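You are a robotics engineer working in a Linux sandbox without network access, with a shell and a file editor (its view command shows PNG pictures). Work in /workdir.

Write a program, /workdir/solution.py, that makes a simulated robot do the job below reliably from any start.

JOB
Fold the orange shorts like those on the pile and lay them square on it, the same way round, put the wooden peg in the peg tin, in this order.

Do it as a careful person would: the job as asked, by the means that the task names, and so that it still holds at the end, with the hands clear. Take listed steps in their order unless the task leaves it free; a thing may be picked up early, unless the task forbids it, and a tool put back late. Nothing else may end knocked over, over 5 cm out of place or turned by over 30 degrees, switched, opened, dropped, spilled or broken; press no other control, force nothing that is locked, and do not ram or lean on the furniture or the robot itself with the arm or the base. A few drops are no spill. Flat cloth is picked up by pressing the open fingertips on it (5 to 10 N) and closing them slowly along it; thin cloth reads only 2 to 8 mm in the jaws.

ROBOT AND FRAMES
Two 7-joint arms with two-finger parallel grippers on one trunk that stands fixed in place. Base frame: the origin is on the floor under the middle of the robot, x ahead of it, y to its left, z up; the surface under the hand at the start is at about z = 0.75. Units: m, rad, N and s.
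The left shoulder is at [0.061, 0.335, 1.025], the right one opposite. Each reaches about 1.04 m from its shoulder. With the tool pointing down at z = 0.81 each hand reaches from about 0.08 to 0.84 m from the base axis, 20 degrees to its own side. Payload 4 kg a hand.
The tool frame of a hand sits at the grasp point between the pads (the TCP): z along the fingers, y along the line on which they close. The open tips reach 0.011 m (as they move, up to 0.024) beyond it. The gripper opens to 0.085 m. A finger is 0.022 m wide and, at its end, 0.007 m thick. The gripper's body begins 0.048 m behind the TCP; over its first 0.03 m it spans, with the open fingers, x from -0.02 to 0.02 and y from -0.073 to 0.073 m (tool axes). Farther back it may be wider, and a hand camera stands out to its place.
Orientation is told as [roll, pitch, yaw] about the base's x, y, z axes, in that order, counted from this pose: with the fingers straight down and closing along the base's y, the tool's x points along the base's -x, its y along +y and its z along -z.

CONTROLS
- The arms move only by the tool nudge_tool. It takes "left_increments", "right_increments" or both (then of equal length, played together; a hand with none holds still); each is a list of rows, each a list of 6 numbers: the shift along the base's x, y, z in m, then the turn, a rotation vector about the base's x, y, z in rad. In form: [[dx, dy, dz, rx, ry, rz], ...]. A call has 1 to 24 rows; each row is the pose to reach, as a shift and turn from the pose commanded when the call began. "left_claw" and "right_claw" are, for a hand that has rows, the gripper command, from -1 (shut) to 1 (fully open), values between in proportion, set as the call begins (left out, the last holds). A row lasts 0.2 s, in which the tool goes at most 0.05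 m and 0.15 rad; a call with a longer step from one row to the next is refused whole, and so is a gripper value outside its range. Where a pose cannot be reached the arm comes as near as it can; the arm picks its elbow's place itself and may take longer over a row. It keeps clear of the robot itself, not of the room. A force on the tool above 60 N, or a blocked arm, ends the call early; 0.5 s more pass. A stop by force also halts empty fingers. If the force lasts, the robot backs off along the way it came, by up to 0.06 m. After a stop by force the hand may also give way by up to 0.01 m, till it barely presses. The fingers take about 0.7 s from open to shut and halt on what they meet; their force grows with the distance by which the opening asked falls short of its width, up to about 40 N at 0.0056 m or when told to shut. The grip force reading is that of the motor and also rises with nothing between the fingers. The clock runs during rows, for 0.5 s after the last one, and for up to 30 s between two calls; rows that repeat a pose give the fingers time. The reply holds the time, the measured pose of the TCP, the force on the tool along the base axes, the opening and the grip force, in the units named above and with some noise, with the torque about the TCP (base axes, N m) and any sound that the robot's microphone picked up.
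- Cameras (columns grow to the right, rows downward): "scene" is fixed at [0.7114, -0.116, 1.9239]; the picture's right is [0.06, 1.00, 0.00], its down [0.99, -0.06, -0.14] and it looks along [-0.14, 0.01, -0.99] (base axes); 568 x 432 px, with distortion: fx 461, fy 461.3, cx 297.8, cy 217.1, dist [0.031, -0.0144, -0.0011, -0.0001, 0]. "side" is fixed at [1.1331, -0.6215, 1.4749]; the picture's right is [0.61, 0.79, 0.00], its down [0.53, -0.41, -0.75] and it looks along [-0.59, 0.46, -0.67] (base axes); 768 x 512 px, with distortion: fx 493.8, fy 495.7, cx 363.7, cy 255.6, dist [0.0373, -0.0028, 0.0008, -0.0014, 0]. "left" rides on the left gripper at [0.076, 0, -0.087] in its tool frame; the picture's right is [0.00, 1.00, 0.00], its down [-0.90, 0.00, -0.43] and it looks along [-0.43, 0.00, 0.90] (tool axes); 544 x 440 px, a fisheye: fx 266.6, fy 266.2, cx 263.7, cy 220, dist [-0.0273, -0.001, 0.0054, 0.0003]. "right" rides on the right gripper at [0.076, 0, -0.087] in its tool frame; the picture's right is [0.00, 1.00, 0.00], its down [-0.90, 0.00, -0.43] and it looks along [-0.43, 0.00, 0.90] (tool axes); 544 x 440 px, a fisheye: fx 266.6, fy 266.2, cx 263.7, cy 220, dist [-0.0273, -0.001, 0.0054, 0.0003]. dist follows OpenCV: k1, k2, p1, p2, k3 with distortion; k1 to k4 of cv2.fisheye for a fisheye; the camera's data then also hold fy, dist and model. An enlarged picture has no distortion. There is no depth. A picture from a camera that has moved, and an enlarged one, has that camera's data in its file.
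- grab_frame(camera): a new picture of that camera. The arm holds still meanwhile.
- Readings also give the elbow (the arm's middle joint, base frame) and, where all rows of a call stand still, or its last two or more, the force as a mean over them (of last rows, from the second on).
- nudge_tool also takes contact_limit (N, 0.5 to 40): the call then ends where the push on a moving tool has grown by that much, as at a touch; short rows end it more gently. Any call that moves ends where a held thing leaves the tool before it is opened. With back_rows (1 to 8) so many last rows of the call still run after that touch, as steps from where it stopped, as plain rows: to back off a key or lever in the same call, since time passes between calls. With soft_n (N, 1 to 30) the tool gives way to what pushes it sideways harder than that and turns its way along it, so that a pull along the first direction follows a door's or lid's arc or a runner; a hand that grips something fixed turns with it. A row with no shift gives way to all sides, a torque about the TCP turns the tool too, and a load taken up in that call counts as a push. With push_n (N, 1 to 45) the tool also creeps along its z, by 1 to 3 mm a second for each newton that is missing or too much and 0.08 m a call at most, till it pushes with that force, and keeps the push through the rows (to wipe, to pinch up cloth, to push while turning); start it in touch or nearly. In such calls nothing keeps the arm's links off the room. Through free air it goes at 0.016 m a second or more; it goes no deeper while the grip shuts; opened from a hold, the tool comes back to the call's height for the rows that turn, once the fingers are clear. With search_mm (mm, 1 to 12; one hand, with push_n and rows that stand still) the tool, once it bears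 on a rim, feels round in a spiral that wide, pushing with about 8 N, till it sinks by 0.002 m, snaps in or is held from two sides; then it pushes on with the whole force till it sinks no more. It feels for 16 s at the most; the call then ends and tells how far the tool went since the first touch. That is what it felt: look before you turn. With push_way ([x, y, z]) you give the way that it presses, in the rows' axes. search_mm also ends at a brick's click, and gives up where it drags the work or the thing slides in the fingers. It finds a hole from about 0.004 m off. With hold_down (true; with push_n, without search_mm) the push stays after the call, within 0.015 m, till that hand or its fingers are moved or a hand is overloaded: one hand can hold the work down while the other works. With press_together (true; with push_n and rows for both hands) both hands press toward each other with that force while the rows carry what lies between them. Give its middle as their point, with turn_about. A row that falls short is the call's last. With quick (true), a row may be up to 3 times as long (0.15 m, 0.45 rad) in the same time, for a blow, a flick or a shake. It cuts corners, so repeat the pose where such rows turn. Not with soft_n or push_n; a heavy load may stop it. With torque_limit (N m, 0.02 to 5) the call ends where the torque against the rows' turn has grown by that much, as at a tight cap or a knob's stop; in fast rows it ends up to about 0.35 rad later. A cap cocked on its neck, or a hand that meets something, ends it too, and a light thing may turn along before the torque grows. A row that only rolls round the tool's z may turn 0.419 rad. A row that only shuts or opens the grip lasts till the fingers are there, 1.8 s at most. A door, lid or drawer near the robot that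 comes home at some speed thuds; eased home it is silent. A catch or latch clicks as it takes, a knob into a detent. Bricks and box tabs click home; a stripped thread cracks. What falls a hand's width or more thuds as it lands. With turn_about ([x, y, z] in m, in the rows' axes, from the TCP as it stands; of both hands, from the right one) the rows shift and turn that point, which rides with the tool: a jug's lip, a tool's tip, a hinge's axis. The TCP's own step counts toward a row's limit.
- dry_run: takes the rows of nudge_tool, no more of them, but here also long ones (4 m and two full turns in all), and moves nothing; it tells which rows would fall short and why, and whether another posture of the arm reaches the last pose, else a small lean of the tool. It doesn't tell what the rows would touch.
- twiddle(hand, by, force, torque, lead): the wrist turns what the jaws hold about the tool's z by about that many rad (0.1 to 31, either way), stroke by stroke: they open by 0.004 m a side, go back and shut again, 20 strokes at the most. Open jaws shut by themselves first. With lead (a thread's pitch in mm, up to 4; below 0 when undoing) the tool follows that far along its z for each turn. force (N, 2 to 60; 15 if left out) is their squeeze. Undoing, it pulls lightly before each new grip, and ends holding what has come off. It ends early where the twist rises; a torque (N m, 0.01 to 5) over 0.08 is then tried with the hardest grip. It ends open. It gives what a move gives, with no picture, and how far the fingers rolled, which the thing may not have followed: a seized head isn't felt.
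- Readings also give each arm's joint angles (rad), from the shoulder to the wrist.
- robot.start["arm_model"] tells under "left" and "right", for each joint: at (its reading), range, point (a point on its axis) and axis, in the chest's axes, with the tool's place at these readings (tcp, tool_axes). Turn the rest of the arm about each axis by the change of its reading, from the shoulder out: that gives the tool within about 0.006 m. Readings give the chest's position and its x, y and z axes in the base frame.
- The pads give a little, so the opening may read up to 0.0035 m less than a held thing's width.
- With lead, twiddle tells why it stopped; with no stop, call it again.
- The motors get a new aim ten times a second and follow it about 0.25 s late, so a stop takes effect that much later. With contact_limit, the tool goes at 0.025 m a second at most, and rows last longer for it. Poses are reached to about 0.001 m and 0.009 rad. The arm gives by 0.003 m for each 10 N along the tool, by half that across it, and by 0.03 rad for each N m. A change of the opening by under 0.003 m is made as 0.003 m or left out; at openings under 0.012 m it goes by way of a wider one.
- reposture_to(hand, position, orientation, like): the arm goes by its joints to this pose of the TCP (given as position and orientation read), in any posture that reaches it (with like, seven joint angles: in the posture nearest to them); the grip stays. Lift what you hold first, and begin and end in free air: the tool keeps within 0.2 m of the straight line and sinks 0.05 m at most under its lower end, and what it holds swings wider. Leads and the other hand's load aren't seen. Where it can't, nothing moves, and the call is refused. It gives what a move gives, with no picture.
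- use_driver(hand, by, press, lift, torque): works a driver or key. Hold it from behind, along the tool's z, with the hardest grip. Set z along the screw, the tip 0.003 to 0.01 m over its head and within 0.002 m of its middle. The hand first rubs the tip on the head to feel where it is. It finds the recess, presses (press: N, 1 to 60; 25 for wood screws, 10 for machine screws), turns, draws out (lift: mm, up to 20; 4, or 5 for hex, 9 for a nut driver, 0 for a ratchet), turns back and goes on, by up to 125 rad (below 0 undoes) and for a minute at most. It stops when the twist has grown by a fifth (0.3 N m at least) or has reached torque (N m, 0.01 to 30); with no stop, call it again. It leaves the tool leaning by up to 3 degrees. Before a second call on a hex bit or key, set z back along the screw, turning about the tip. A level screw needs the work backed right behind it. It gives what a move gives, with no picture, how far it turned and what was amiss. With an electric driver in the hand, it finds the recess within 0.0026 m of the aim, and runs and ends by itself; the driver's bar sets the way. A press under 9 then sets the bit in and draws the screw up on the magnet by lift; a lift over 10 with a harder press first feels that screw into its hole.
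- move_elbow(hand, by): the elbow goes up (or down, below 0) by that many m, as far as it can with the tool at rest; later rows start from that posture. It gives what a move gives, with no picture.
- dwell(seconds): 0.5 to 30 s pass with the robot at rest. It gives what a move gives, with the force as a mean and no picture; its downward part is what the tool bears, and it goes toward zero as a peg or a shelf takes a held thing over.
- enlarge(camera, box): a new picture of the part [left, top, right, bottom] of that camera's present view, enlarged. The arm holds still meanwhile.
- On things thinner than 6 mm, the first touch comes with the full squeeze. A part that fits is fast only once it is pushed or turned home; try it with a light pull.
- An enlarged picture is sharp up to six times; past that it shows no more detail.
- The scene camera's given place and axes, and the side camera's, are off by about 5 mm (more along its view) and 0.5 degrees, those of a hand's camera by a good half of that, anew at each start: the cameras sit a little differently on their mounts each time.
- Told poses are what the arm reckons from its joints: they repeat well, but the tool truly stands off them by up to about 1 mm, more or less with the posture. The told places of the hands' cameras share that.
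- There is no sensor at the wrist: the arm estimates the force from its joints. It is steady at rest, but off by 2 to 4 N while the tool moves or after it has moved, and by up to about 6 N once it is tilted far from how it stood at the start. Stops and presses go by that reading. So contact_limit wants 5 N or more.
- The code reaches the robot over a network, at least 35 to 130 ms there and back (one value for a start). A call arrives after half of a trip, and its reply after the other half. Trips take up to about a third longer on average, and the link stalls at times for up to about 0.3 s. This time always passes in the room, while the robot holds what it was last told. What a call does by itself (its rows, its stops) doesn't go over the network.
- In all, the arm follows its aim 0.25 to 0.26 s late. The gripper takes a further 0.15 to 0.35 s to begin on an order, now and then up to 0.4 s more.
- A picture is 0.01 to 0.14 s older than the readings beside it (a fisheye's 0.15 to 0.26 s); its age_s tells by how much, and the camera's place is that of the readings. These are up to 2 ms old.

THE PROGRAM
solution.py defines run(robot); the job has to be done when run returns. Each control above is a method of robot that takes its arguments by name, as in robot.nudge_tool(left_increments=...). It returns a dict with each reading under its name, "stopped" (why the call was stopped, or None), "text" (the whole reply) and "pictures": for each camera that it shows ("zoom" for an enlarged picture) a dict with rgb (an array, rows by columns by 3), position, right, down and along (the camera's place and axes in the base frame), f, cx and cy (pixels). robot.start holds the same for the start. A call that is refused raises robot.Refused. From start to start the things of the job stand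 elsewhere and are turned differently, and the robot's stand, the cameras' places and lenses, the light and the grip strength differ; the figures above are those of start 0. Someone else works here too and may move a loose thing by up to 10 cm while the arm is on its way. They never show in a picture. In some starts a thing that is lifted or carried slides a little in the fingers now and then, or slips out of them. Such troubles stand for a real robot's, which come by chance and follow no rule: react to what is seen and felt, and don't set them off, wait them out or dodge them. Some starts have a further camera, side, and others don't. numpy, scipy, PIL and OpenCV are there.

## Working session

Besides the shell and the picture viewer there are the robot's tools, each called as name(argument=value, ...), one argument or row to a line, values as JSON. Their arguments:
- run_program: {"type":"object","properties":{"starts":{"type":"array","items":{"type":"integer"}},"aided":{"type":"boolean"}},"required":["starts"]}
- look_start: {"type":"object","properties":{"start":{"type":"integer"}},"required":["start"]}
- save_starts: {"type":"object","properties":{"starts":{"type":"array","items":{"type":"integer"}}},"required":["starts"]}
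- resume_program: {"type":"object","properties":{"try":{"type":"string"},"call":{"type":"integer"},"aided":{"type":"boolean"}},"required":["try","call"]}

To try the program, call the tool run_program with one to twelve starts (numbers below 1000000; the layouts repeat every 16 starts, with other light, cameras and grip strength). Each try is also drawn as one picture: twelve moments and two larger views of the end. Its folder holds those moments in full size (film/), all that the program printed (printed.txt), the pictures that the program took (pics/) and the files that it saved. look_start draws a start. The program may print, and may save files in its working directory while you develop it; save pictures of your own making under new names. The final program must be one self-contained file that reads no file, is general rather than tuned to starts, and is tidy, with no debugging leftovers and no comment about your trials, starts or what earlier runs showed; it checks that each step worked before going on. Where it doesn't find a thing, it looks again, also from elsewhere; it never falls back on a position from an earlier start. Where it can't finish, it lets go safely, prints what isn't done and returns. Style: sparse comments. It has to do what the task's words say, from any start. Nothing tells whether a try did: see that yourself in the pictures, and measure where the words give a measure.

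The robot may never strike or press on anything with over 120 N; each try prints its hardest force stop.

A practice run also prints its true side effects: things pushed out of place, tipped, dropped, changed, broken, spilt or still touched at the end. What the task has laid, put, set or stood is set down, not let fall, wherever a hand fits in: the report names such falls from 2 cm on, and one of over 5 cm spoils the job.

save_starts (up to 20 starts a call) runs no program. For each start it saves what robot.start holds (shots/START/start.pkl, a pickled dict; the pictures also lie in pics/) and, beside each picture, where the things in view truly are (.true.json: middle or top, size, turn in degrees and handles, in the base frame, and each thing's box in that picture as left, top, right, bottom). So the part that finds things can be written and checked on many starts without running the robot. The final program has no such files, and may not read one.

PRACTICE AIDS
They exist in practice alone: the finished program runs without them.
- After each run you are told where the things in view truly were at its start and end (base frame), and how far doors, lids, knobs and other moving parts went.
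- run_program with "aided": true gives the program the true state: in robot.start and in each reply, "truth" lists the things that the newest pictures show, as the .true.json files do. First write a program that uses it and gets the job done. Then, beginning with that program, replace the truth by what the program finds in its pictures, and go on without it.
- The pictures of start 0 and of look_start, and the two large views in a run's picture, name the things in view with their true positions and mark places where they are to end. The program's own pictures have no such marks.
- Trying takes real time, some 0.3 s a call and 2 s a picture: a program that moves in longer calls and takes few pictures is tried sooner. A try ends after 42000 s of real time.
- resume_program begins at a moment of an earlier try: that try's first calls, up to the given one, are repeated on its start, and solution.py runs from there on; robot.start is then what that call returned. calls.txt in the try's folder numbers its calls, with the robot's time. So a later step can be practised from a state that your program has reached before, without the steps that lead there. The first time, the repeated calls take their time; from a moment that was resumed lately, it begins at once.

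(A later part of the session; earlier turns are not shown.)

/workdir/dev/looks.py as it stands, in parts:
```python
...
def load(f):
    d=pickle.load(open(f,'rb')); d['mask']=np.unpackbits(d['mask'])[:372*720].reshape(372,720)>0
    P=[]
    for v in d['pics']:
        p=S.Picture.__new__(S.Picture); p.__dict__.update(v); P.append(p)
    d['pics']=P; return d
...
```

```bash
cd /workdir && sed -n 1,330p dev/parts/d_job.py
```

```text
class Job:
    def __init__(self, robot):
        self.rig = Rig(robot)
        self.pile = self.tin = self.peg = None
        self.site = self.half_site = None
        self.pile_dist = self.twist = None
        self.moves, self.left_at, self.missed = ["none"], [], []
        self.packets = 0
        self.shots = 0  #D
        self.variant = VARIANT(robot)  #D

    # Looking

    def look_at_cloth(self):
        rig = self.rig
        for y in 0.4 * self.site[1] + np.array([0, -0.25, 0.25]):
            poses = {h: pose((0.53, y + 0.14 * SIDE[h]), 1.26, PI, (0.27, 0)) for h in HANDS}
            rig.go(poses, gaps=dict.fromkeys(HANDS, 0.085))
            if self.unwind():
                rig.go(poses)
            wide = [rig.zoom(h) for h in HANDS]
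            views = [p.flat() for p in wide]
            if agreed(views, is_orange).sum() * RES ** 2 > 0.01:
                break
        self.follow_tin(wide[0])
        rough = Cloth(views)
        pictures = [rig.zoom(h, rough.rim[::5], 0.04) for h in HANDS]
        heights = np.where(self.pile_dist < 0, PILE_TOP + 0.008, TABLE + 0.003)
        cloth = Cloth([p.flat(z=heights) for p in pictures], grow(rough.mask, 20))
        self.shots += 1  #D
        t = self.rig.truth  #D
        log("LOOK %d area %.3f" % (self.shots, cloth.area), t and ([np.round(c, 3).tolist() for c in t["own_corners"]], t["neck"], t["lies_open"], t["top_z"]))  #D
        pickle.dump(dict(mask=np.packbits(cloth.mask), truth=t, pics=[vars(p) for p in pictures], site=self.site, pile=self.pile, tin=self.tin, peg=self.peg, moves=self.moves, left_at=self.left_at, half_site=self.half_site, off=rig.camera_off), open("look%02d.pkl" % self.shots, "wb"))  #D
        return cloth

    def viewpoints(self, h, near, height):
        """Takes the hand to places to look from: first over the thing's last place, then over the table at large."""
        spots = [] if near is None else [(np.asarray(near)[:2], height)]
        spots += [(np.array([x, y * SIDE[h]]), 0.55) for x, y in ((0.47, 0.35), (0.72, 0.35), (0.6, 0.0), (0.42, 0.5))]
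        for spot, z in spots:
            self.rig.go({h: over(spot, z), OTHER[h]: parked(OTHER[h])}, gaps=dict.fromkeys(HANDS, 0.085))
            yield spot

    def find_pile(self):
        near = None if self.pile is None else place(self.pile, FOLDED).mean(0)
        for spot in self.viewpoints("right", near, 0.5):
            picture = self.rig.zoom("right", spot, 0.26, PILE_TOP) if spot is near else self.rig.zoom("right")
            green = solid(agreed([picture.flat(z=PILE_TOP)], is_green) & (GRID[..., 0] > 0.24))
            if green.sum() * RES ** 2 < 0.03:
                continue
            found, misfit = fit_shape(green, FOLDED)
            log("PILE", found.round(3), round(misfit, 2))  #D
            if misfit < 0.35:
                self.pile = found
                self.pile_dist = distance(paint(place(found, PILE_BOX))) - 0.004
                return
        raise Trouble("the pile is not in view")

    def find_tin(self):
        for spot in self.viewpoints("left", self.tin, 0.35):
            found = tin_in(self.rig.zoom("left"))
            if found is not None:
                picture = self.rig.zoom("left", found[:2], 0.09)
                found = tin_in(picture, patch(found, 0.09, 0.001))
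            if found is not None:
                log("TIN", found.round(3))  #D
                self.tin = found
                return picture
        raise Trouble("the tin is not in view")

    def find_peg(self):
        for spot in self.viewpoints("left", self.peg, 0.4):
            close = self.peg is not None and norm(spot - self.peg[:2]) < 1e-6
            spots = [spot] if close else [spot + [0.05, dy] for dy in (-0.1, 0.1)]
            found = [f for p in spots for f in peg_shapes(self.rig.zoom("left", p, 0.18), p, 0.18)]
            if found:
                self.peg = np.hstack(max(found, key=lambda f: f[0])[1:])
                log("PEG", self.peg.round(3), [round(f[0]) for f in found])  #D
                return
        raise Trouble("the peg is not in view")

    def follow_tin(self, picture):
        found = tin_in(picture)
        if found is not None and (self.tin is None or norm(found[:2] - self.tin[:2]) > 0.03):
            log("TIN MOVED", found.round(3))  #D
            self.tin = found
            self.choose_sites()

    def survey(self):
        self.park()
        self.find_pile()
        for find in (self.find_peg, self.find_tin):
            try:
                find()
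            except Trouble:
                continue
        marks = dict(left=(0.5, 0.3) if self.peg is None else self.peg[:2], right=place(self.pile, [0.22, -0.1]))
        self.rig.align_cameras({h: np.array([np.clip(p[0], 0.5, 0.62), p[1]]) for h, p in marks.items()})
        self.choose_sites()

    def crowding(self, poses, shape, weights):
        """How badly the shape, at each of the poses, crowds the pile, the tin and the peg."""
        area = paint(shape + [0.5, 0])
        inner = GRID[::10, ::10][area[::10, ::10]] - [0.5, 0]
        pts = placed(poses, np.vstack([along(shape, 0.03, closed=True), inner]))
        cost = weights[0] * lacking(sample(self.pile_dist, pts).min(1), 0.025)
        for thing, outline, margin, weight in ((self.tin, TIN, 0.04, weights[1]), (self.peg, PEG, 0.025, weights[2])):
            if thing is not None:
                cost += weight * lacking(sample(distance(paint(place(thing, outline))), pts).min(1), margin)
        return cost + 8 * lacking(pts[..., 0].min(1), 0.31) + 8 * lacking(0.94, pts[..., 0].max(1))

    def choose_sites(self):
        """Where to spread the shorts, waistband near, and where to lay them halved, waistband to the left."""
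        def grid(xs, ys, angles):
            return np.array([(x, y, a) for x in np.arange(*xs, 0.015) for y in np.arange(*ys, 0.015)
                             for a in np.radians(np.arange(*angles, 5))])

        def reach(poses, p, h):
            return np.linalg.norm(placed(poses, np.array([p]))[:, 0] - SHOULDER[h][:2], axis=1)

        poses = grid((0.31, 0.48), (-0.15, 0.2), (-20, 11))
        far = reach(poses, (0.43, 0), "right")
        cost = self.crowding(poses, WHOLE, (0.5, 6, 0.1)) + 0.01 * poses[:, 2] ** 2
        cost += 0.1 * lacking(0.74, far) + 5 * lacking(0.85, far)
        self.site = poses[np.argmin(cost)]
        log("SITE", self.site.round(3), "cost %.5f" % cost.min())  #D
        poses = grid((0.42, 0.86), (0.05, 0.55), (-140, -84))
        far = reach(poses, (0.272, 0.25), "right")
        cost = self.crowding(poses, HALF, (2, 6, 1)) + 0.002 * (poses[:, 2] + 2.1) ** 2
        cost += 0.3 * lacking(0.7, far) + 2 * lacking(0.8, far) + 2 * lacking(0.95, reach(poses, (0.02, 0.38), "left"))
        xs = placed(poses, np.array([[0.4, 0.4], [0.44, 0.05]]))[..., 0]
        cost += 2 * lacking(0.96, xs[:, 0]) + 0.05 * lacking(xs[:, 1], 0.42)
        self.half_site = poses[np.argmin(cost)]
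        log("SITE2", self.half_site.round(3), "cost %.5f" % cost.min())  #D

    # Taking and leaving cloth

    def park(self):
        for h in HANDS:
            self.rig.repose(h, parked(h))

    def unwind(self):
        """Brings an arm whose shoulder has wound itself round back to its usual posture."""
        wound = [h for h in HANDS if np.abs(self.rig.last[h + "_joint angles"])[[0, 2]].max() > 1.5]
        for h in wound:
            self.rig.repose(h, parked(h))
        return wound

    def floor(self, p):
        """The height that the fingertips must stay above to open at p."""
        by_tin = self.tin is not None and norm(p[:2] - self.tin[:2]) < 0.085
        return PILE_TOP - 0.008 if by_tin or sample(self.pile_dist, p[None, :2])[0] < 0.035 else TABLE

    def grip_on(self, h, tip, cloth, closing=None, end=None, gap=0.045):
        """The best (cost, pose) to pinch at a tip, the fingers closing about along closing; end is (place, turn) ahead."""
        want = heading(tip.inward) if closing is None else heading(closing) - PI / 2
        middle = natural_yaw(h, tip.p)
        options = []
        for yaw in middle + wrap(want + np.radians(np.arange(0, 360, 15)) - middle):
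            cost = (0.2 if closing is None else 0.6) * abs(wrap(2 * (yaw - want))) / 2 + 0.08 * abs(yaw - middle)
            if end is not None:
                cost += 0.8 * max(abs(yaw + end[1] - natural_yaw(h, end[0])) - 2.0, 0)
            if abs(yaw - middle) < 2.2:
                options.append((cost, yaw))
        spots = patch(tip.p, 0.07, 0.002).reshape(-1, 2)
        spots = spots[np.argsort(np.linalg.norm(spots - tip.p, axis=1))]
        for p in self.missed:
            spots = spots[np.linalg.norm(spots - p, axis=1) > 0.02]
        best = None
        for cost, yaw in sorted(options):
            if best and cost >= best[0]:
                break
            fingers = np.outer([1, -1], way(yaw + PI / 2)) * (gap / 2 + 0.003)
            on_cloth = sample(cloth.dist, spots[:, None] + fingers).max(1) < -0.007
            swept = np.linspace(*(fingers * (1 + 0.02 / gap)), 5)
            beside = sample(self.pile_dist, spots[:, None] + np.vstack([swept + d * way(yaw) for d in (-0.011, 0.011)]))
            level = (beside.max(1) < -0.015) | (beside.min(1) > 0.006)
            if not (on_cloth & level).any():
                continue
            k = np.argmax(on_cloth & level)
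            q = least_lean(h, spots[k], PILE_TOP if beside[k].max() < 0 else TABLE, yaw, gap)
            if q is not None:
                cost += norm(q[4:]) + 10 * max(norm(spots[k] - tip.p) - 0.04, 0)
                best = (cost, q) if best is None or cost < best[0] else best
        return best

    def pair(self, left, right, cloth, closing=None, gap=0.045):
        turn = -wrap(heading(left.p - right.p) - PI / 2)
        grips = {h: self.grip_on(h, t, cloth, closing, ((0.6, 0.2 * SIDE[h]), turn), gap) for h, t in zip(HANDS, (left, right))}
        if None in grips.values() or abs(turn) > 1.9:
            return None
        grips = {h: g[1] for h, g in grips.items()}
        log("PAIR gap %.3f" % arm_gap(grips), left.p.round(2), right.p.round(2), *[g.round(3) for g in grips.values()])  #D
        return grips if arm_gap(grips) > 0.15 else None

    def press(self, grips, gaps, clear, force=6):
        """Sets the fingertips on the cloth, feeling for it from clear above."""
        rig = self.rig
        ways = {h: [parked(h)] * 3 for h in HANDS}
        for h, q in grips.items():
            start = rig.place(h)
            ways[h] = [pose(start + 0.6 * (q[:3] - start), max(start[2] - 0.2, 0.98), q[3], q[4:]),
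                       raised(q, clear + 0.06), raised(q, clear)]
        rig.go(ways, gaps=gaps)
        rig.go({h: raised(q, -0.001) for h, q in grips.items()}, contact_limit=6)
        rig.play({h: [rig.pose(h)] for h in grips}, push_n=force)

    def pinch(self, grips, gaps, clear=0.04, force=6):
        """Presses the open fingertips on the cloth and shuts them."""
        rig = self.rig
        self.missed += [q[:2] for q in grips.values()]
        self.press(grips, gaps, clear, force)
        rig.stay(dict.fromkeys(grips, 0.0), rows=2, push_n=force)
        log("HELD", *["%.1f" % (1000 * rig.width(h)) for h in grips])  #D
        self.check_held(grips)
        if len(grips) == 2:
            self.twist = {h: grips[h][3] - self.bar()[3] for h in HANDS}

    def check_held(self, hands, least=0.001):
        if any(self.rig.width(h) < least for h in hands):
            raise Trouble("the cloth is not in the fingers")

    def release(self, hands, brush=None):
        """Opens the hands and draws them back; with brush they first stroke the fold down that way."""
        rig = self.rig
        self.left_at = [rig.place(h)[:2] for h in hands]
        rig.stay(dict.fromkeys(hands, 0.04))
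        ways = {}
        for h in hands:
            q = rig.pose(h) if brush is None else shifted(rig.pose(h), brush)
            back = np.r_[-frame(q)[:, 2] if brush is None else UP, 0, 0, 0]
            ways[h] = [q, q + 0.03 * back, raised(q, 0.06) + 0.05 * back]
        rig.go(ways, speed=0.03)

    def let_go(self):
        """Lays whatever the hands still hold on the free part of the table, opens them and draws them back."""
        rig = self.rig
        holding = [h for h in HANDS if 0.001 < rig.width(h) < 0.02 and rig.place(h)[2] > 0.88]
        for attempt in range(3):
            try:
                if attempt == 0 and len(holding) == 1:
                    h = OTHER[holding[0]]
                    rig.go({h: [raised(rig.pose(h), 0.03), parked(h)]}, gaps={h: 0.04})
                    self.lay_strip(holding[0])
                elif attempt < 2 and holding:
                    rig.go({h: pose((0.74, self.site[1] + 0.12 * SIDE[h]), 0.85, rig.pose(h)[3]) for h in HANDS})
                    self.release(HANDS)
                    self.left_at = []
                else:
                    rig.stay(dict.fromkeys(HANDS, 0.04))
                holding = []
                rig.go({h: raised(rig.pose(h), max(1.0 - rig.place(h)[2], 0)) for h in HANDS})
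                return self.park()
            except Trouble:
                continue

    def bar(self):
        """The line between the hands: middle, direction, length."""
        left, right = self.rig.place("left"), self.rig.place("right")
        return np.r_[(left + right) / 2, PI / 2 + wrap(heading(left - right) - PI / 2), norm(left - right)]

    def carry(self, bars, splay=0.0, **options):
        """Takes the line between the hands through the bars, the tools turning with it; a sixth figure leans them back."""
        now = np.r_[self.bar(), 0]
        ways = {h: [] for h in HANDS}
        for goal in bars:
            goal = np.r_[goal, 0][:6]
            steps = 1 + int(abs(goal[3] - now[3]) / 0.4)
            for b in np.linspace(now, goal, steps + 1)[1:]:
                for h in HANDS:
                    out = b[:2] + SIDE[h] * b[4] / 2 * way(b[3]) - SHOULDER[h][:2]
                    b[:2] -= unit(out) * max(norm(out) - np.sqrt(1.0 - (b[2] - 1.025) ** 2), 0)
                for h in HANDS:
                    p = b[:2] + SIDE[h] * b[4] / 2 * way(b[3])
                    middle = natural_yaw(h, p)
                    yaw = np.clip(b[3] + self.twist[h], middle - 2.45, middle + 2.45)
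                    ways[h].append(pose(p, b[2], yaw, b[5] * way(b[3] - PI / 2) - SIDE[h] * splay * way(b[3])))
            now = goal
        self.rig.go(ways, **options)
        self.check_held(HANDS)

    def stretch(self, most):
        """Draws the hands apart until the cloth is taut; gives their distance."""
        rig = self.rig
        line = rig.place("left") - rig.place("right")
        step = unit(line[:2]) * max(most - norm(line), 0.002) / 2
        taut = rig.go({h: shifted(rig.pose(h), SIDE[h] * step) for h in HANDS}, speed=0.02, contact_limit=5)
        self.check_held(HANDS)
        log("SPAN %.3f from %.3f" % (self.bar()[4], norm(line)), taut)  #D
        return self.bar()[4] - 0.012 * taut

    def lay(self, end, angle, span, hang, drag, inward=True, floor=TABLE, lean=0.0, height=0.04, splay=0.0):
        """Lets the cloth, which hangs by (most, least), touch down and draws it out till the held edge is at end."""
        back = way(angle - PI / 2) * (1 if inward else -1)

        def bar(d, z, lean=0.0):
            return np.r_[end + d * back, floor + z, angle, span, lean]

        most, least = hang
        first = most + drag + 0.05
        self.carry([bar(first - 0.12, most + 0.06)], splay)
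        self.carry([bar(first, most + 0.04), bar(least + drag - 0.02, least - 0.03), bar(least - 0.08, least - 0.065),
                    bar(0.05, height + 0.035, lean), bar(0, height, lean)], splay)

    # Spreading

    def lift_span(self, cloth, z, span):
        now = self.bar()
        first = now[:2] + 0.7 * (cloth.middle - now[:2])
        self.carry([[min(first[0], 0.72), 0.8 * first[1], 1.1, (now[3] + PI / 2) / 2, min(now[4], span)],
                    [0.68, self.site[1], z, PI / 2, span]])

    def lay_strip(self, h):
        """Hangs the shorts from one hand and lays them out in a strip across the far part of the table."""
        rig, s = self.rig, SIDE[h]
        pile = place(self.pile, FOLDED)
        x = float(np.clip(pile[:, 0].max() + 0.14, 0.8, 0.85))
        y = max(0.48 * s, pile[:, 1].min() + 0.03)
        top, q = np.array([0.52, y - 0.52 * s]), rig.pose(h)
        rig.go({h: [pose(q[:2] + 0.3 * (top - q[:2]), max(q[2], 1.15), q[3]), pose(top, 1.47, natural_yaw(h, top))]}, rest=2)
        self.check_held([h])
        way_down = (((x - 0.02, y - 0.58 * s), 1.3), ((x, y - 0.36 * s), 1.15), ((x, y), 0.8))
        rig.go({h: [pose(p, z, natural_yaw(h, p)) for p, z in way_down]})
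        self.release([h])

    def lay_by_ends(self, grips, cloth):
        """Hangs the shorts from two far corners and lays them out toward the far edge."""
        self.pinch(grips, dict.fromkeys(HANDS, 0.045))
```

```bash
cd /workdir && sed -n 330,640p dev/parts/d_job.py; cat dev/parts/x_dev.py; cat /tmp/ed.py; cat dev/build.py; cat dev/t19.py
```

```text
        self.pinch(grips, dict.fromkeys(HANDS, 0.045))
        self.lift_span(cloth, 1.33, min(self.bar()[4], 0.64))
        taut = self.stretch(0.7)
        span = taut - np.interp(taut, (0.5, 0.62), (0.01, 0.075))
        drag = np.clip(0.48 - self.site[0], 0.02, 0.08)
        self.lay(np.array([0.9, self.site[1]]), PI / 2, span, (0.43, 0.41), drag, inward=False)
        self.release(HANDS)

    def lay_by_waist(self, cloth, lie):
        """Hangs the shorts from the ends of the waistband and lays them out, waistband near."""
        u, v = way(lie[2]), way(lie[2] + PI / 2)
        corners = [cloth.corner(place(lie, WAIST * [1, s]), unit(s * v - u)) for s in (1, -1)]
        grips = self.pair(*corners, cloth, u, 0.04)
        if not grips:
            return False
        self.begin("waist")
        self.pinch(grips, dict.fromkeys(HANDS, 0.04))
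        span = min(self.bar()[4] + 0.02, 0.352)
        log("SPAN %.3f from %.3f" % (span, self.bar()[4]))  #D
        self.lift_span(cloth, 1.3, span)
        end = place(self.site, [0.025, 0])
        floor = max(self.floor(p) for p in place(self.site, [[0.03, 0.17], [0.03, -0.17]]))
        self.lay(end, self.site[2] + PI / 2, span, (0.455, 0.43), np.clip(0.47 - end[0], 0.03, 0.1), lean=0.2,
                 height=floor - TABLE + 0.045)
        self.release(HANDS)
        return True

    def spread(self, cloth):
        """Takes the shorts by what hung lowest: with the corner opposite if that is far enough off, else alone."""
        opposite = {t: max(cloth.tips, key=lambda o: norm(o.p - t.p)) for t in cloth.tips}
        rank, lowest, enough = {t: t.cover for t in cloth.tips}, cloth.tips, 0.6
        if self.left_at and cloth.tips:
            line = along(self.left_at * 2, 0.03)
            depth = {t: np.linalg.norm(line - t.p, axis=1).min() for t in cloth.tips}
            rank = {t: -2 * d for t, d in depth.items()}
            lowest = [t for t in sorted(cloth.tips, key=rank.get) if depth[t] > max(0.2, max(depth.values()) - 0.08)]
            enough = 0.42 if len(self.left_at) == 2 else 0.51 if self.repeated("strip", 3) else 0.57
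        # A narrow pinch takes only the upper layer, which opens folded shorts.
        peel = self.moves[-1] in ("halve", "pile")
        peel = peel and self.variant["peel"]  #D
        gap = 0.028 if peel else 0.045
        if not peel and not self.repeated("ends", 3):
            for t in lowest[:3]:
                if norm(opposite[t].p - t.p) > enough and self.take_ends(cloth, t, opposite[t]):
                    return
        options = []
        for t in sorted(cloth.tips, key=rank.get)[:4]:
            for h in HANDS:
                grip = self.grip_on(h, t, cloth, gap=gap)
                if grip:
                    options.append((rank[t] + 0.1 * grip[0], h, grip[1]))
        _, h, q = min(options or self.inner_grips(cloth, gap), key=lambda o: o[0])
        self.begin("strip")
        log("  at", h, q.round(2), gap)  #D
        self.pinch({h: q}, {h: gap}, clear=0.05)
        self.lay_strip(h)

    def inner_grips(self, cloth, gap):
        spots = GRID[cloth.dist < -0.03][::150]
        grips = [(h, self.grip_on(h, Tip(p, way(0), 1), cloth, gap=gap)) for h in HANDS
                 for p in sorted(spots, key=lambda p: norm(p - SHOULDER[h][:2]))[:4]]
        options = [(grip[0], h, grip[1]) for h, grip in grips if grip]
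        if not options:
            raise Trouble("the shorts are out of reach")
        return options

    def take_ends(self, cloth, *ends):
        grips = self.pair(*sorted(ends, key=lambda t: -t.p[1]), cloth)
        if grips:
            self.begin("ends")
            self.lay_by_ends(grips, cloth)
        return bool(grips)

    # Folding

    def close_legs(self, lie, row):
        """Wipes one leg toward the other, so that the open fingers can span both inseams."""
        u, middle, width = row
        s = 1 if middle > 0 else -1
        start = place(lie, [u, middle + s * (width / 2 + 0.03)])
        shift = -s * (width - 0.006) * way(lie[2] + PI / 2)
        q = least_lean("right", start, TABLE, lie[2] + PI, 0.02)
        if q is None:
            return False
        self.begin("wipe")
        self.press({"right": q}, {"right": 0.02}, 0.015)
        self.rig.go({"right": shifted(self.rig.pose("right"), shift)}, speed=0.015, push_n=6)
        self.rig.go({"right": raised(self.rig.pose("right"), 0.08)})
        return True

    def raise_ridge(self, grips, gaps):
        """Pinches deep and hard, through all the layers, and draws them up into a ridge between the hands."""
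        self.pinch(grips, gaps, clear=0.02, force=10.5)
        self.rig.go({h: raised(self.rig.pose(h), 0.07) for h in HANDS}, speed=0.035, rest=2)
        log("RIDGE", *["%.1f" % (1000 * self.rig.width(h)) for h in HANDS])  #D
        self.check_held(HANDS, 0.0029)

    def halve(self, cloth, lie, rows):
        """Lifts the open shorts along their middle, so that the halves hang together, and lays them down so."""
        rows = rows[(rows[:, 0] > 0.315) & (rows[:, 0] < min(rows[-1, 0] - 0.025, 0.4))]
        if not len(rows) or rows[-1, 2] > 0.135:
            return False
        narrow = rows[rows[:, 2] < 0.03]
        if not len(narrow) or narrow[-1, 0] < rows[-1, 0] - 0.02:
            if not self.repeated("wipe", 2) and self.close_legs(lie, rows[-1]):
                return True
        if not len(narrow):
            narrow = rows[rows[:, 2] < 0.045]
        if not len(narrow):
            return False
        self.begin("halve")
        gaps = {"left": 0.075, "right": 0.085}
        waist = np.c_[np.arange(0.015, 0.07, 0.003), np.full(19, 0.004)]
        depth = np.max([sample(cloth.dist, place(lie, waist + [0, v])) for v in (-0.04, 0.04)], axis=0)
        waist, legs = waist[np.argmax(depth <= max(-0.016, depth.min()))], narrow[-1, :2]
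        grips = roomiest({"left": place(lie, waist), "right": place(lie, legs)}, dict.fromkeys(HANDS, lie[2] + PI), TABLE, gaps)
        log("  at", waist.round(3), narrow[-1].round(3), "gap %.3f" % arm_gap(grips), *[g.round(2) for g in grips.values()])  #D
        self.raise_ridge(grips, gaps)
        self.lay_half(waist[0], legs[0])
        return True

    def lay_half(self, waist, legs):
        """Lays down the halved shorts, which the hands hold at these distances from the waistband's edge."""
        now, site = self.bar(), self.half_site
        ends = place(site, [[waist, 0.025], [legs, 0.02 + 0.29 * max(legs - 0.275, 0)]])
        span = norm(ends[0] - ends[1])
        self.carry([np.r_[now[:2], 0.95, now[3], span], np.r_[now[:2], 1.1, now[3], span], np.r_[0.66, now[1], 1.12, 2.2, span]])
        self.lay(ends.mean(0), heading(ends[0] - ends[1]), span, (0.25, 0.168), 0.07, lean=0.6)
        self.release(HANDS, -0.055 * way(site[2] + PI / 2))
        self.left_at = self.left_at[:1]

    def ridge_grips(self, lie, gaps):
        """Poses to pinch the halved shorts at both ends of the cross fold, as far apart as the arms allow."""
        turn = wrap(self.pile[2] + PI - lie[2])
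        spots, yaws = {}, {}
        for h, end in zip(HANDS, place(self.pile, RIDGE_LAID)):
            spots[h] = place(lie, RIDGE[h])
            yaws[h] = min((lie[2] + PI / 2 + k * PI for k in range(-2, 4)),
                          key=lambda a: max(abs(a - natural_yaw(h, spots[h])), abs(a + turn - natural_yaw(h, end))))
        return roomiest(spots, yaws, TABLE + 0.004, gaps)

    def lay_on_pile(self, lie):
        """Lifts the halved shorts by the line of the cross fold and lays them on the pile, waistband on top."""
        self.begin("pile")
        self.find_pile()
        self.unwind()
        gaps = dict.fromkeys(HANDS, 0.07)
        self.raise_ridge(self.ridge_grips(lie, gaps), gaps)
        now, ends = self.bar(), place(self.pile, RIDGE_LAID)
        span, angle = norm(ends[0] - ends[1]), heading(ends[0] - ends[1])
        self.carry([np.r_[now[:2], 0.92, now[3], span], np.r_[now[:2], 1.1, (now[3] + angle) / 2, span]], 0.2, speed=0.035)
        self.lay(ends.mean(0), angle, span, (0.25, 0.17), 0.06, floor=PILE_TOP, lean=0.55, height=0.048, splay=0.2)
        self.packets += 1
        self.release(HANDS, -0.05 * way(self.pile[2]))
        self.left_at = self.left_at[:1]

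    def square_on_pile(self):
        """Measures the shorts on the pile from over two opposite corners, so that each edge is seen straight down."""
        corners = place(self.pile, PILE_BOX)
        views = []
        pictures = []  #D
        for corner in corners[::2]:
            self.rig.go({"right": over(corner, 0.5), "left": parked("left")}, gaps=dict.fromkeys(HANDS, 0.085))
            picture = self.rig.zoom("right", corners, 0.07, PILE_TOP)
            views.append(picture.flat(z=PILE_TOP + 0.005))
            pictures.append(picture)  #D
        mask = solid(agreed(views, is_orange) & (self.pile_dist < 0.06))
        if not mask.any():
            return False
        uv = local(self.pile, GRID[mask])
        beyond = np.array([PILE_BOX.min(0) - uv.min(0), uv.max(0) - PILE_BOX.max(0)])
        short, out = strays(mask, place(self.pile, FOLDED))
        pile_moved = (agreed(views, is_green) & (np.abs(self.pile_dist - 0.02) < 0.012)).sum() * RES ** 2 > 0.001
        excess = max(beyond.max() - 0.012, -beyond.min() - 0.018, np.abs(beyond.sum(0)).max() - 0.017, short - 0.02, out - 0.022)
        self.shots += 1  #D
        log("LOOK %d pile" % self.shots, "beyond", (1000 * beyond.ravel()).round(), "short %.3f out %.3f excess %.3f" % (short, out, excess), pile_moved, self.rig.truth)  #D
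        pickle.dump(dict(mask=np.packbits(mask), truth=self.rig.truth, pics=[vars(p) for p in pictures], pile=self.pile), open("look%02d.pkl" % self.shots, "wb"))  #D
        self.snap()  #D
        if self.packets < self.variant["least"]:  #D
            return False  #D
        return not pile_moved and excess < np.interp(self.packets, (1, 2, 4), (0, 0.001, 0.005))

    def snap(self):  #D
        self.rig.robot.grab_frame(camera="side" if "side" in self.rig.robot.start["pictures"] else "scene")  #D

    def begin(self, move):
        log("ACT", move)  #D
        self.moves.append(move)

    def repeated(self, move, times):
        return self.moves[-times:] == [move] * times

    def advance(self, cloth):
        """Makes the next move toward the folded shorts, by how they lie."""
        if cloth.area < 0.135:
            lie, misfit = fit_shape(cloth.mask, HALF, self.half_site[2] + np.array([-0.2, 0, 0.2]))
            short, out = strays(cloth.mask, place(lie, HALF))
            log("HALF", lie.round(3), "misfit %.2f short %.3f out %.3f" % (misfit, short, out), "off", local(self.half_site, lie[:2]).round(3))  #D
            if misfit < 0.27 and short < 0.025 and out < 0.035 and not self.repeated("pile", 2):
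                return self.lay_on_pile(lie)
        else:
            lie, misfit = min((cloth.waist(near) for near in (self.site, np.array([0.47, self.site[1], 0]))), key=lambda f: f[1])
            rows = cloth.between_legs(lie)
            crotch = len(rows) > 0 and 0.25 <= rows[0, 0] <= 0.34
            log("WAIST", lie.round(3), "misfit %.2f" % misfit, len(rows) and (rows[0].round(3), rows[-1].round(3)))  #D
            laid = self.moves[-1] in ("waist", "wipe")
            legs = len(rows) > 0 and rows[-1, 0] > 0.42 and (crotch or self.moves[-1] == "wipe")
            if laid and legs and misfit < 0.3 and cloth.area > 0.185 and self.halve(cloth, lie, rows):
                return
            if (crotch and misfit < 0.2 or laid and misfit < 0.35) and not self.repeated("waist", 3):
                if self.lay_by_waist(cloth, lie):
                    return
            if misfit < 0.3 and self.moves[-1] == "ends" and not self.repeated("ends", 3):
                ends = [cloth.corner(p, unit(p - cloth.middle)) for p in self.left_at]
                if len(ends) == 2 and self.take_ends(cloth, *ends):
                    return
        self.spread(cloth)

    def fold_shorts(self):
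        for _ in range(70):
            if self.shots > self.variant["looks"]:  #D
                break  #D
            try:
                if self.site is None:
                    self.survey()
                if self.moves[-1] == "pile" and self.square_on_pile():
                    self.pat()  #D
                    return
                self.advance(self.look_at_cloth())
                self.missed = []
            except Trouble as trouble:
                log("TROUBLE", trouble)  #D
                self.let_go()
        raise Trouble("they would not lie flat")
#D
    def pat(self):  #D
        if not self.variant["pat"]:  #D
            return  #D
        for p in ([0.03, -0.035], [0.03, -0.235]):  #D
            q = touching(place(self.pile, p), PILE_TOP + 0.02, self.pile[2] + PI, 0, 0.06)  #D
            self.press({"right": q}, {"right": 0.06}, 0.04, 10)  #D
            self.rig.stay({"right": 0.06}, rows=8, push_n=10)  #D
            self.rig.go({"right": raised(self.rig.pose("right"), 0.1)})  #D
        self.square_on_pile()  #D

    # The peg

    def take_peg(self, peg, floor):
        rig = self.rig
        middle = natural_yaw("left", peg)
        grip = touching(peg[:2], TABLE, middle + wrap(2 * (peg[2] - middle)) / 2, 0, 0.036)
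        rig.go({"left": [raised(grip, 0.1), raised(grip, floor - TABLE + 0.015)]}, gaps={"left": 0.036})
        if rig.go({"left": raised(grip, 0.003)}, contact_limit=6):
            rig.go({"left": raised(rig.pose("left"), 0.003)})
        rig.stay({"left": 0.0})
        log("PEG HELD", rig.width("left"))  #D
        if not 0.007 < rig.width("left") < 0.026:
            raise Trouble("the peg is not in the fingers")
        return grip[2]

    def set_peg(self, z):
        rig = self.rig
        middle = natural_yaw("left", self.tin)
        drop = pose(self.tin, z + 0.004, middle + wrap(2 * (self.tin[2] - middle)) / 2)
        q = rig.pose("left")
        rig.go({"left": [raised(q, z + 0.048 - q[2]), raised(drop, 0.044)]}, speed=0.03)
        if rig.width("left") < 0.007:
            raise Trouble("the peg slipped out")
        rig.go({"left": drop}, contact_limit=5)
        rig.stay({"left": 0.028})
        rig.go({"left": raised(drop, 0.08)})

    def put_peg(self):
        rig = self.rig
        for _ in range(8):
            try:
                peg, inside = peg_in(self.find_tin(), self.tin)
                log("IN TIN", peg, inside)  #D
                if inside:
                    return
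                if peg is None:
                    self.find_peg()
                self.set_peg(self.take_peg(self.peg, TABLE) if peg is None else self.take_peg(peg, PILE_TOP))
            except Trouble as trouble:
                log("TROUBLE", trouble)  #D
                if 0.007 < rig.width("left") < 0.026:
                    rig.go({"left": raised(rig.pose("left"), TABLE + 0.02 - rig.place("left")[2])}, contact_limit=5)
                rig.stay({"left": 0.03})
                rig.go({"left": raised(rig.pose("left"), max(0.95 - rig.place("left")[2], 0))})
        raise Trouble("it would not go in")


def run(robot):
    job = Job(robot)
    steps = ((job.fold_shorts, "the shorts are not folded on the pile"), (job.put_peg, "the peg is not in the tin"))
    for step, lack in steps:
        try:
            step()
        except Trouble as trouble:
            print(f"Not done: {lack}: {trouble}.")
            job.let_go()
def VARIANT(robot):  #D
    import os, re  #D
    m = re.search(r"start(\d+)", os.getcwd())  #D
    k = int(m.group(1)) if m else 0  #D
    v = dict(peel=k % 2, least=2, pat=k % 3 == 0, looks=25)  #D
    log("VARIANT", k, v)  #D
    return v  #D
import re
def sub(f,a,b,n=1):
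    s=open(f).read(); assert s.count(a)==n,(f,a,s.count(a)); open(f,'w').write(s.replace(a,b))
def between(f,a,b,new):
    s=open(f).read(); i=s.index(a); j=s.index(b,i); open(f,'w').write(s[:i]+new+s[j:])
A,B,C,D,X=['/workdir/dev/parts/'+n for n in ('a_geom.py','b_see.py','c_rig.py','d_job.py','x_dev.py')]
import sys,re,glob
src=''.join(open(f).read() for f in sorted(glob.glob('/workdir/dev/parts/*.py')))
open('/workdir/dev/sol.py','w').write(src)
if 'final' in sys.argv:
    src=''.join(l for l in src.splitlines(True) if not l.rstrip().endswith('#D'))
    src=re.sub(r'\n{4,}','\n\n\n',src).rstrip()+'\n'
if 'dry' in sys.argv:
    src="import sys\nsys.path.insert(0,'/workdir/dev')\nfrom dry import run\n"
open('/workdir/solution.py','w').write(src)
print(len(src.splitlines()),'lines')
import sys,glob,pickle,json; sys.path.insert(0,'/workdir/dev')
import numpy as np,cv2,sol as S
np.set_printoptions(linewidth=200,suppress=True,precision=2)
def flat(p,z):
    v=(np.dstack([S.GRID,np.full(S.GRID.shape[:2],z)])-p['position'])@np.array([p['right'],p['down'],p['along']]).T
    off=np.linalg.norm(v[...,:2],axis=-1,keepdims=True)+1e-9; a=np.arctan2(off,v[...,2:]); k=p['dist']
    uv=(p['f']*v[...,:2]/off*a*(1+k[0]*a**2+k[1]*a**4+k[2]*a**6+k[3]*a**8)+[p['cx'],p['cy']]).astype(np.float32)
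    rgb=cv2.remap(np.asarray(p['rgb']),uv[...,0],uv[...,1],cv2.INTER_LINEAR); tan=v[...,:2]/np.maximum(v[...,2:],1e-3)
    ac,dn=np.abs(tan[...,0]),tan[...,1]; ok=((uv>1)&(uv<[542,438])).all(-1)&~((dn>0.7)|(dn>0.12)&(ac>0.27)&(ac<0.45+1.1*dn))&(a[...,0]<0.95)
    return rgb*ok[...,None].astype(np.uint8),ok
R=[];ims={}
for f in sorted(glob.glob('/workdir/shots/*/start.pkl')):
    d=pickle.load(open(f,'rb')); s=int(f.split('/')[-2]); T=[t for g in glob.glob(f[:-9]+'pics/*.true.json') for t in json.load(open(g))['things']]
    def near(name,r): 
        m=np.zeros(S.GRID.shape[:2],bool)
        for t in T:
            if t['name']==name and (t.get('centre') or t.get('top')): m|=np.linalg.norm(S.GRID-(t.get('centre') or t['top'])[:2],axis=-1)<r
        return m
    for h in S.HANDS:
        rgb,ok=flat(d['pictures'][h],0.775); rg,gb=S.tint(rgb); crg,cgb,li=S.chroma(rgb); ok=S.shrink(ok,3)
        table=ok&(S.GRID[...,0]>0.32)&(S.GRID[...,0]<0.95)&(np.abs(S.GRID[...,1])<0.6)&~near('orange walking shorts',0.22)&~near('folded shorts',0.26)&~near('peg tin',0.09)&~near('wooden peg',0.06)
        o,g,b=ok&near('orange walking shorts',0.055),ok&near('folded shorts',0.09)&~near('orange walking shorts',0.2),ok&near('peg tin',0.025)
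        fr=lambda m,t:t[m].mean() if m.sum()>150 else np.nan
        med=lambda m,v:np.median(v[m]) if m.sum()>150 else np.nan
        O,G,B=S.is_orange(rgb),S.is_green(rgb),S.is_blue(rgb)
        R.append([s,h=='right',med(table,crg),med(table,cgb),med(table,li),fr(table,rgb[...,0]>=253),med(table,rg),med(table,gb),100*fr(table,O),100*fr(table,G),100*fr(o,O),100*fr(g,G),100*fr(b,B),med(o,rg-0.6*gb),med(g,rg),med(b,rg+gb)]); ims[s,h]=(rgb,O,G)
R=np.array(R,float); names='s right wood_rg wood_gb light clip t_rg t_gb falseO falseG O G B o_val g_val b_val'.split()
for k,n in enumerate(names[2:],2):
    v=R[:,k]; i=np.argsort(v)[:np.isfinite(v).sum()]; print('%8s n%3d'%(n,len(i)),'low',v[i[:4]],R[i[:4],0].astype(int),'med %.2f'%np.nanmedian(v),'high',v[i[-4:]],R[i[-4:],0].astype(int))
```

```bash
cd /workdir && cat > dev/t20.py <<'EOF'
import sys,pickle,numpy as np,cv2
rows=[]
for s in sys.argv[1:]:
    d=pickle.load(open('/workdir/shots/%s/start.pkl'%s,'rb'))
    r=[]
    for c in ('left','right'):
        im=np.asarray(d['pictures'][c]['rgb']).copy()
        im=cv2.resize(im,(408,330),interpolation=cv2.INTER_AREA)
        cv2.putText(im,'%s %s'%(s,c),(5,20),0,0.6,(0,0,255),2)
        r.append(im)
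    rows.append(np.hstack(r))
if len(rows)%2: rows.append(rows[0]*0)
cv2.imwrite('/tmp/s.png',np.vstack([np.hstack(rows[i:i+2]) for i in range(0,len(rows),2)])[...,::-1])
EOF
python3 dev/t20.py 5022 5000 5014 5013 5020 5011 5028 5039; python3 dev/t19.py
```

```text
 wood_rg n152 low [0.   0.   0.03 0.04] [5022 5014 5000 5013] med 0.19 high [0.26 0.27 0.27 0.3 ] [5038 5047 5023 5025]
 wood_gb n152 low [0.19 0.22 0.23 0.25] [5022 5028 5014 5010] med 0.35 high [0.44 0.45 0.46 0.47] [5020 5025 5047 5047]
   light n152 low [5.01 5.02 5.08 5.09] [5041 5029 5050 5055] med 5.27 high [5.49 5.51 5.55 5.56] [5044 5013 5014 5022]
    clip n152 low [0. 0. 0. 0.] [ 0  1  1 13] med 0.04 high [0.88 0.9  0.9  0.99] [5028 5051 5044 5022]
    t_rg n152 low [-0.19 -0.18 -0.18 -0.16] [5022 5000 5014 5013] med -0.01 high [0.   0.   0.   0.09] [5029 5041    3 5020]
    t_gb n152 low [-0.14 -0.06 -0.05 -0.05] [5022 5014   12 5011] med -0.01 high [0.01 0.01 0.01 0.01] [5016 5025 5012 5029]
  falseO n152 low [0. 0. 0. 0.] [ 0  1 11 10] med 0.00 high [ 1.03  1.28  1.73 49.02] [5031 5041 5011 5020]
  falseG n152 low [0. 0. 0. 0.] [ 0  0  1 10] med 0.00 high [42.19 53.23 61.09 70.22] [5013 5000 5014 5022]
       O n119 low [39.4  61.99 64.23 69.15] [5022 5024 5000 5043] med 100.00 high [100. 100. 100. 100.] [5029 5030 5030 5031]
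       G n 69 low [ 0.   97.45 98.26 98.28] [5020 5041 5044   10] med 99.66 high [100. 100. 100. 100.] [5040 5053 5008 5054]
       B n105 low [10.97 11.04 12.7  12.7 ] [5039 5011 5002 5050] med 97.14 high [100. 100. 100. 100.] [   1    1 5028 5014]
   o_val n119 low [0.05 0.12 0.15 0.16] [5022 5000 5014    9] med 0.23 high [0.29 0.29 0.29 0.29] [5018 5009 5013 5021]
   g_val n 69 low [-0.32 -0.32 -0.32 -0.32] [5021 5043   11 5055] med -0.29 high [-0.24 -0.21 -0.2  -0.01] [5028 5011 5044 5020]
   b_val n105 low [-1.31 -1.3  -1.28 -1.25] [5018 5016 5017 5033] med -1.00 high [-0.75 -0.74 -0.73 -0.65] [5018 5032 5011 5022]
```

View /tmp/s.png

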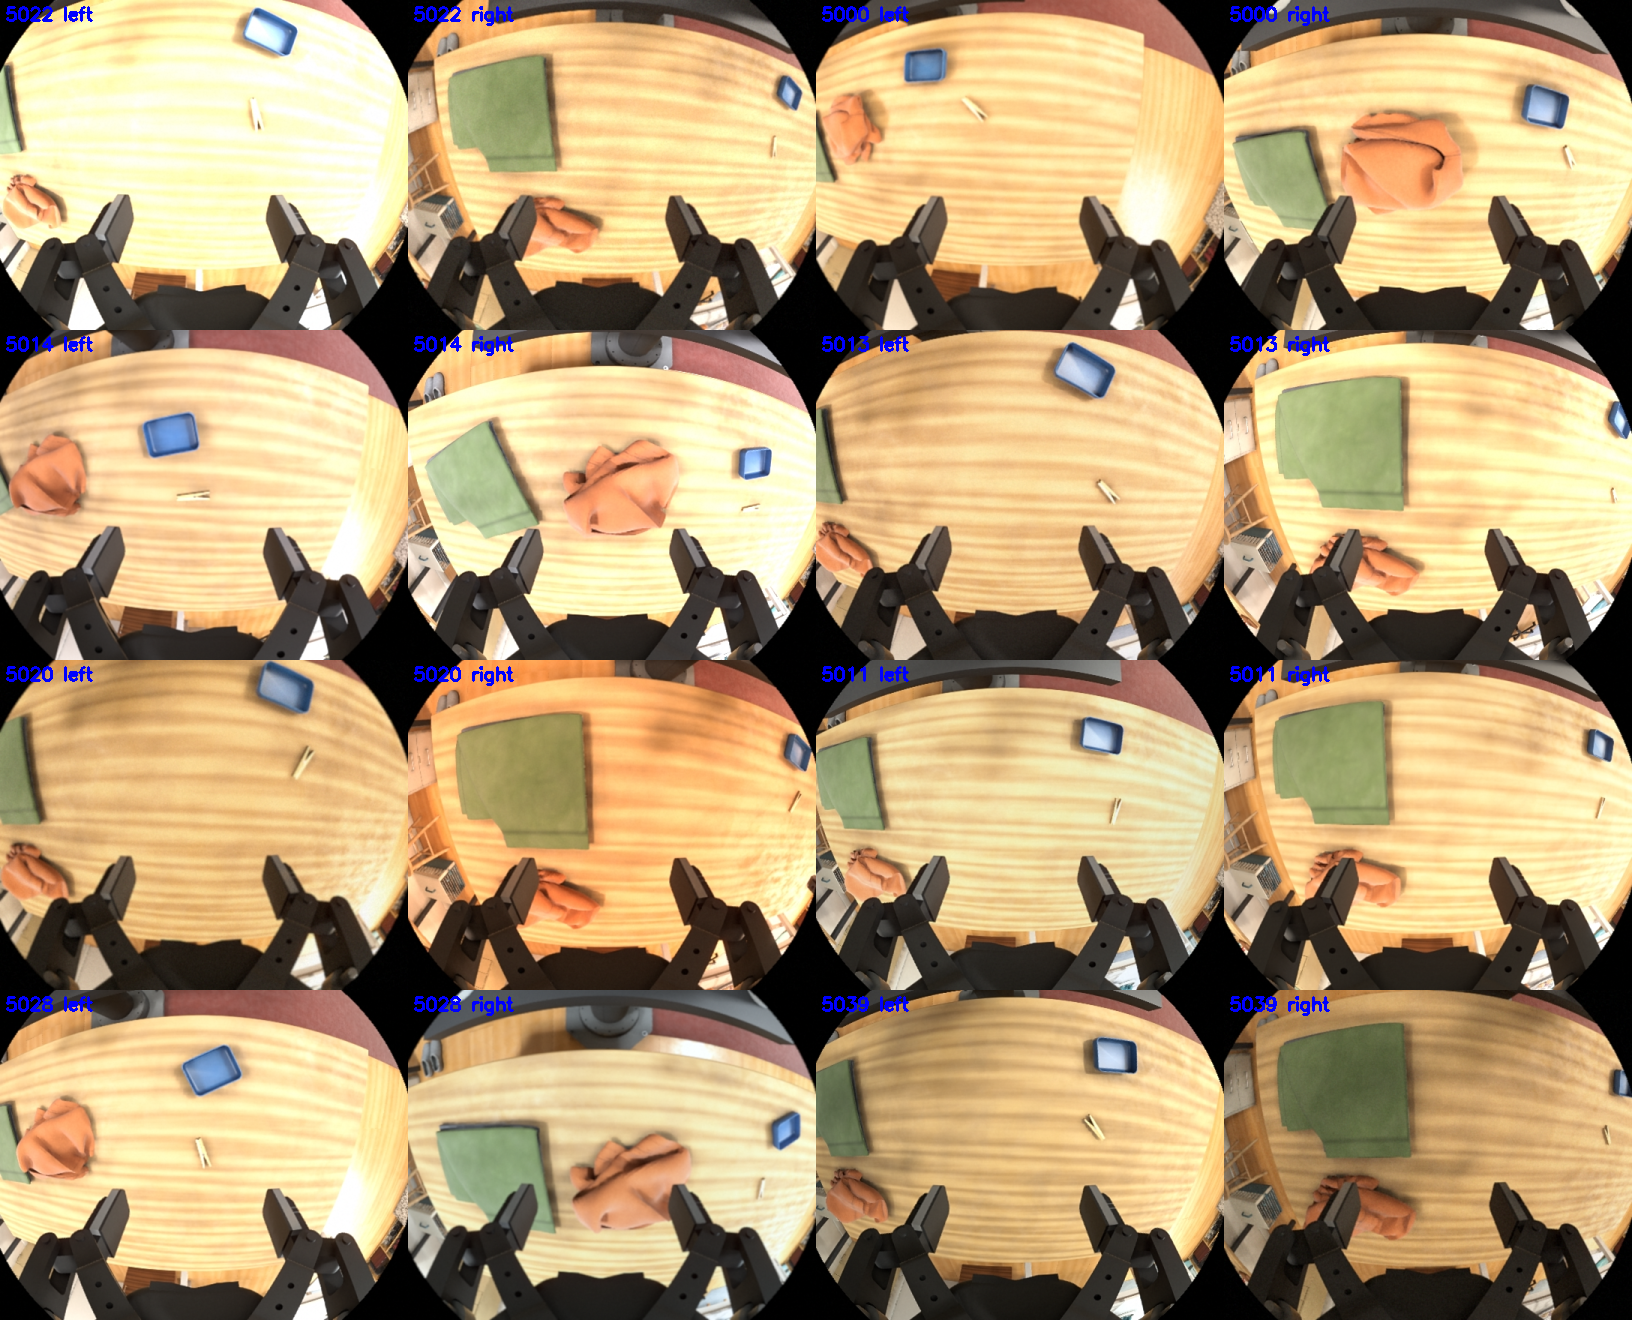

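```bash
cd /workdir && ls -d tries/* runs/* 2>/dev/null | tail -5; ls; cat dev/looks.py | head -40
```

```text
runs/017_start38
runs/017_start39
runs/017_start40
runs/017_start41
runs/017_start42
dev
pics
runs
shots
solution.py
start0
import sys,glob,pickle,re; sys.path.insert(0,'/workdir/dev')
import numpy as np,cv2
import sol as S
def load(f):
    d=pickle.load(open(f,'rb')); d['mask']=np.unpackbits(d['mask'])[:372*720].reshape(372,720)>0
    P=[]
    for v in d['pics']:
        p=S.Picture.__new__(S.Picture); p.__dict__.update(v); P.append(p)
    d['pics']=P; return d
def acts(run):
    out={};k=0
    for l in open(f'/workdir/runs/{run}/log.txt'):
        if l.startswith('LOOK'): k=int(l.split()[1]); out[k]=[]
        elif k and l.startswith(('TROUBLE','SPAN','ACT')):
            w=l.split(); out[k].append(w[1] if w[0]=='SPAN' else 'T:'+w[2][:5]+w[3][:4] if w[0]=='TROUBLE' and len(w)>3 else ' '.join(w[1:3]) if w[0]=='ACT' else w[0][:4]+(w[1][:2] if w[0] in('PULL','STRIP') else ''))
    return out
def tile(f,size=300,half=0.42,text=''):
    d=load(f); m=d['mask']; pts=S.GRID[m]; c=(pts.min(0)+pts.max(0))/2; res=2*half/size
    xy=c+np.stack(np.meshgrid((np.arange(size)-size/2)*res,(np.arange(size)-size/2)*res,indexing='ij'),-1)
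    p=d['pics'][0 if c[1]>0 or len(d['pics'])<2 else 1]; im=np.ascontiguousarray(p.flat(xy,0.753)[0][...,::-1])
    px=lambda q:(int((q[1]-c[1])/res+size/2),int((q[0]-c[0])/res+size/2))
    t=d['truth']
    if t:
        for n,q in zip('HhwW',t['own_corners']): cv2.circle(im,px(q),2,(255,255,255),-1); cv2.putText(im,n,px(q),0,0.4,(0,0,0),1)
        text='%.2f '%t['lies_open']+text
    cv2.putText(im,text,(2,12),0,0.42,(0,0,0),3); cv2.putText(im,text,(2,12),0,0.42,(255,255,0),1)
    return im
if __name__=='__main__':
    size,cols,lo,hi=map(int,sys.argv[1:5]); rows=[]
    for run in sys.argv[5:]:
        A=acts(run); ims=[tile(f,size,text='%s.%d '%(run.split('start')[1],k+1)+' '.join(A.get(k+1,[]))) for k,f in enumerate(sorted(glob.glob(f'/workdir/runs/{run}/look*.pkl'))) if lo<=k+1<=hi]
        ims+=[np.zeros((size,size,3),np.uint8)]*(-len(ims)%cols)
        rows+=[np.hstack(ims[i:i+cols]) for i in range(0,len(ims),cols)]
    cv2.imwrite('/tmp/s.png',np.vstack(rows))
```

```bash
cd /workdir && ls runs/017_start40 | head -50; ls runs/017_start40/pics | head -30; ls runs/017_start40/pics | wc -l; cat runs/017_start40/pics/$(ls runs/017_start40/pics | grep zoom.*json | head -1); df -h /workdir | tail -1; nproc
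```

```text
align_left.png
align_right.png
calls.txt
film
film.png
log.txt
look01.pkl
look02.pkl
look03.pkl
look04.pkl
look05.pkl
look06.pkl
look07.pkl
look08.pkl
look09.pkl
look10.pkl
look11.pkl
look12.pkl
look13.pkl
look14.pkl
look15.pkl
look16.pkl
look17.pkl
look18.pkl
look19.pkl
look20.pkl
look21.pkl
look22.pkl
look23.pkl
look24.pkl
look25.pkl
look26.pkl
pics
printed.txt
solution.py
000_left.json
000_left.png
000_right.json
000_right.png
000_scene.json
000_scene.png
000_side.json
000_side.png
006_zoom.json
006_zoom.png
008_zoom.json
008_zoom.png
010_zoom.json
010_zoom.png
012_zoom.json
012_zoom.png
013_zoom.json
013_zoom.png
016_zoom.json
016_zoom.png
017_zoom.json
017_zoom.png
020_zoom.json
020_zoom.png
021_zoom.json
021_zoom.png
023_zoom.json
023_zoom.png
024_zoom.json
024_zoom.png
244
{"position": [0.4713, -0.3505, 1.2974], "right": [-0.0073, -1.0, 0.0004], "down": [-0.9405, 0.007, 0.3397], "along": [-0.3397, 0.0022, -0.9405], "f": 126.8, "cx": 271.8, "cy": 271.8, "age_s": 0.182}/dev/vda        252G  6.8G   75G   9% /
2
```

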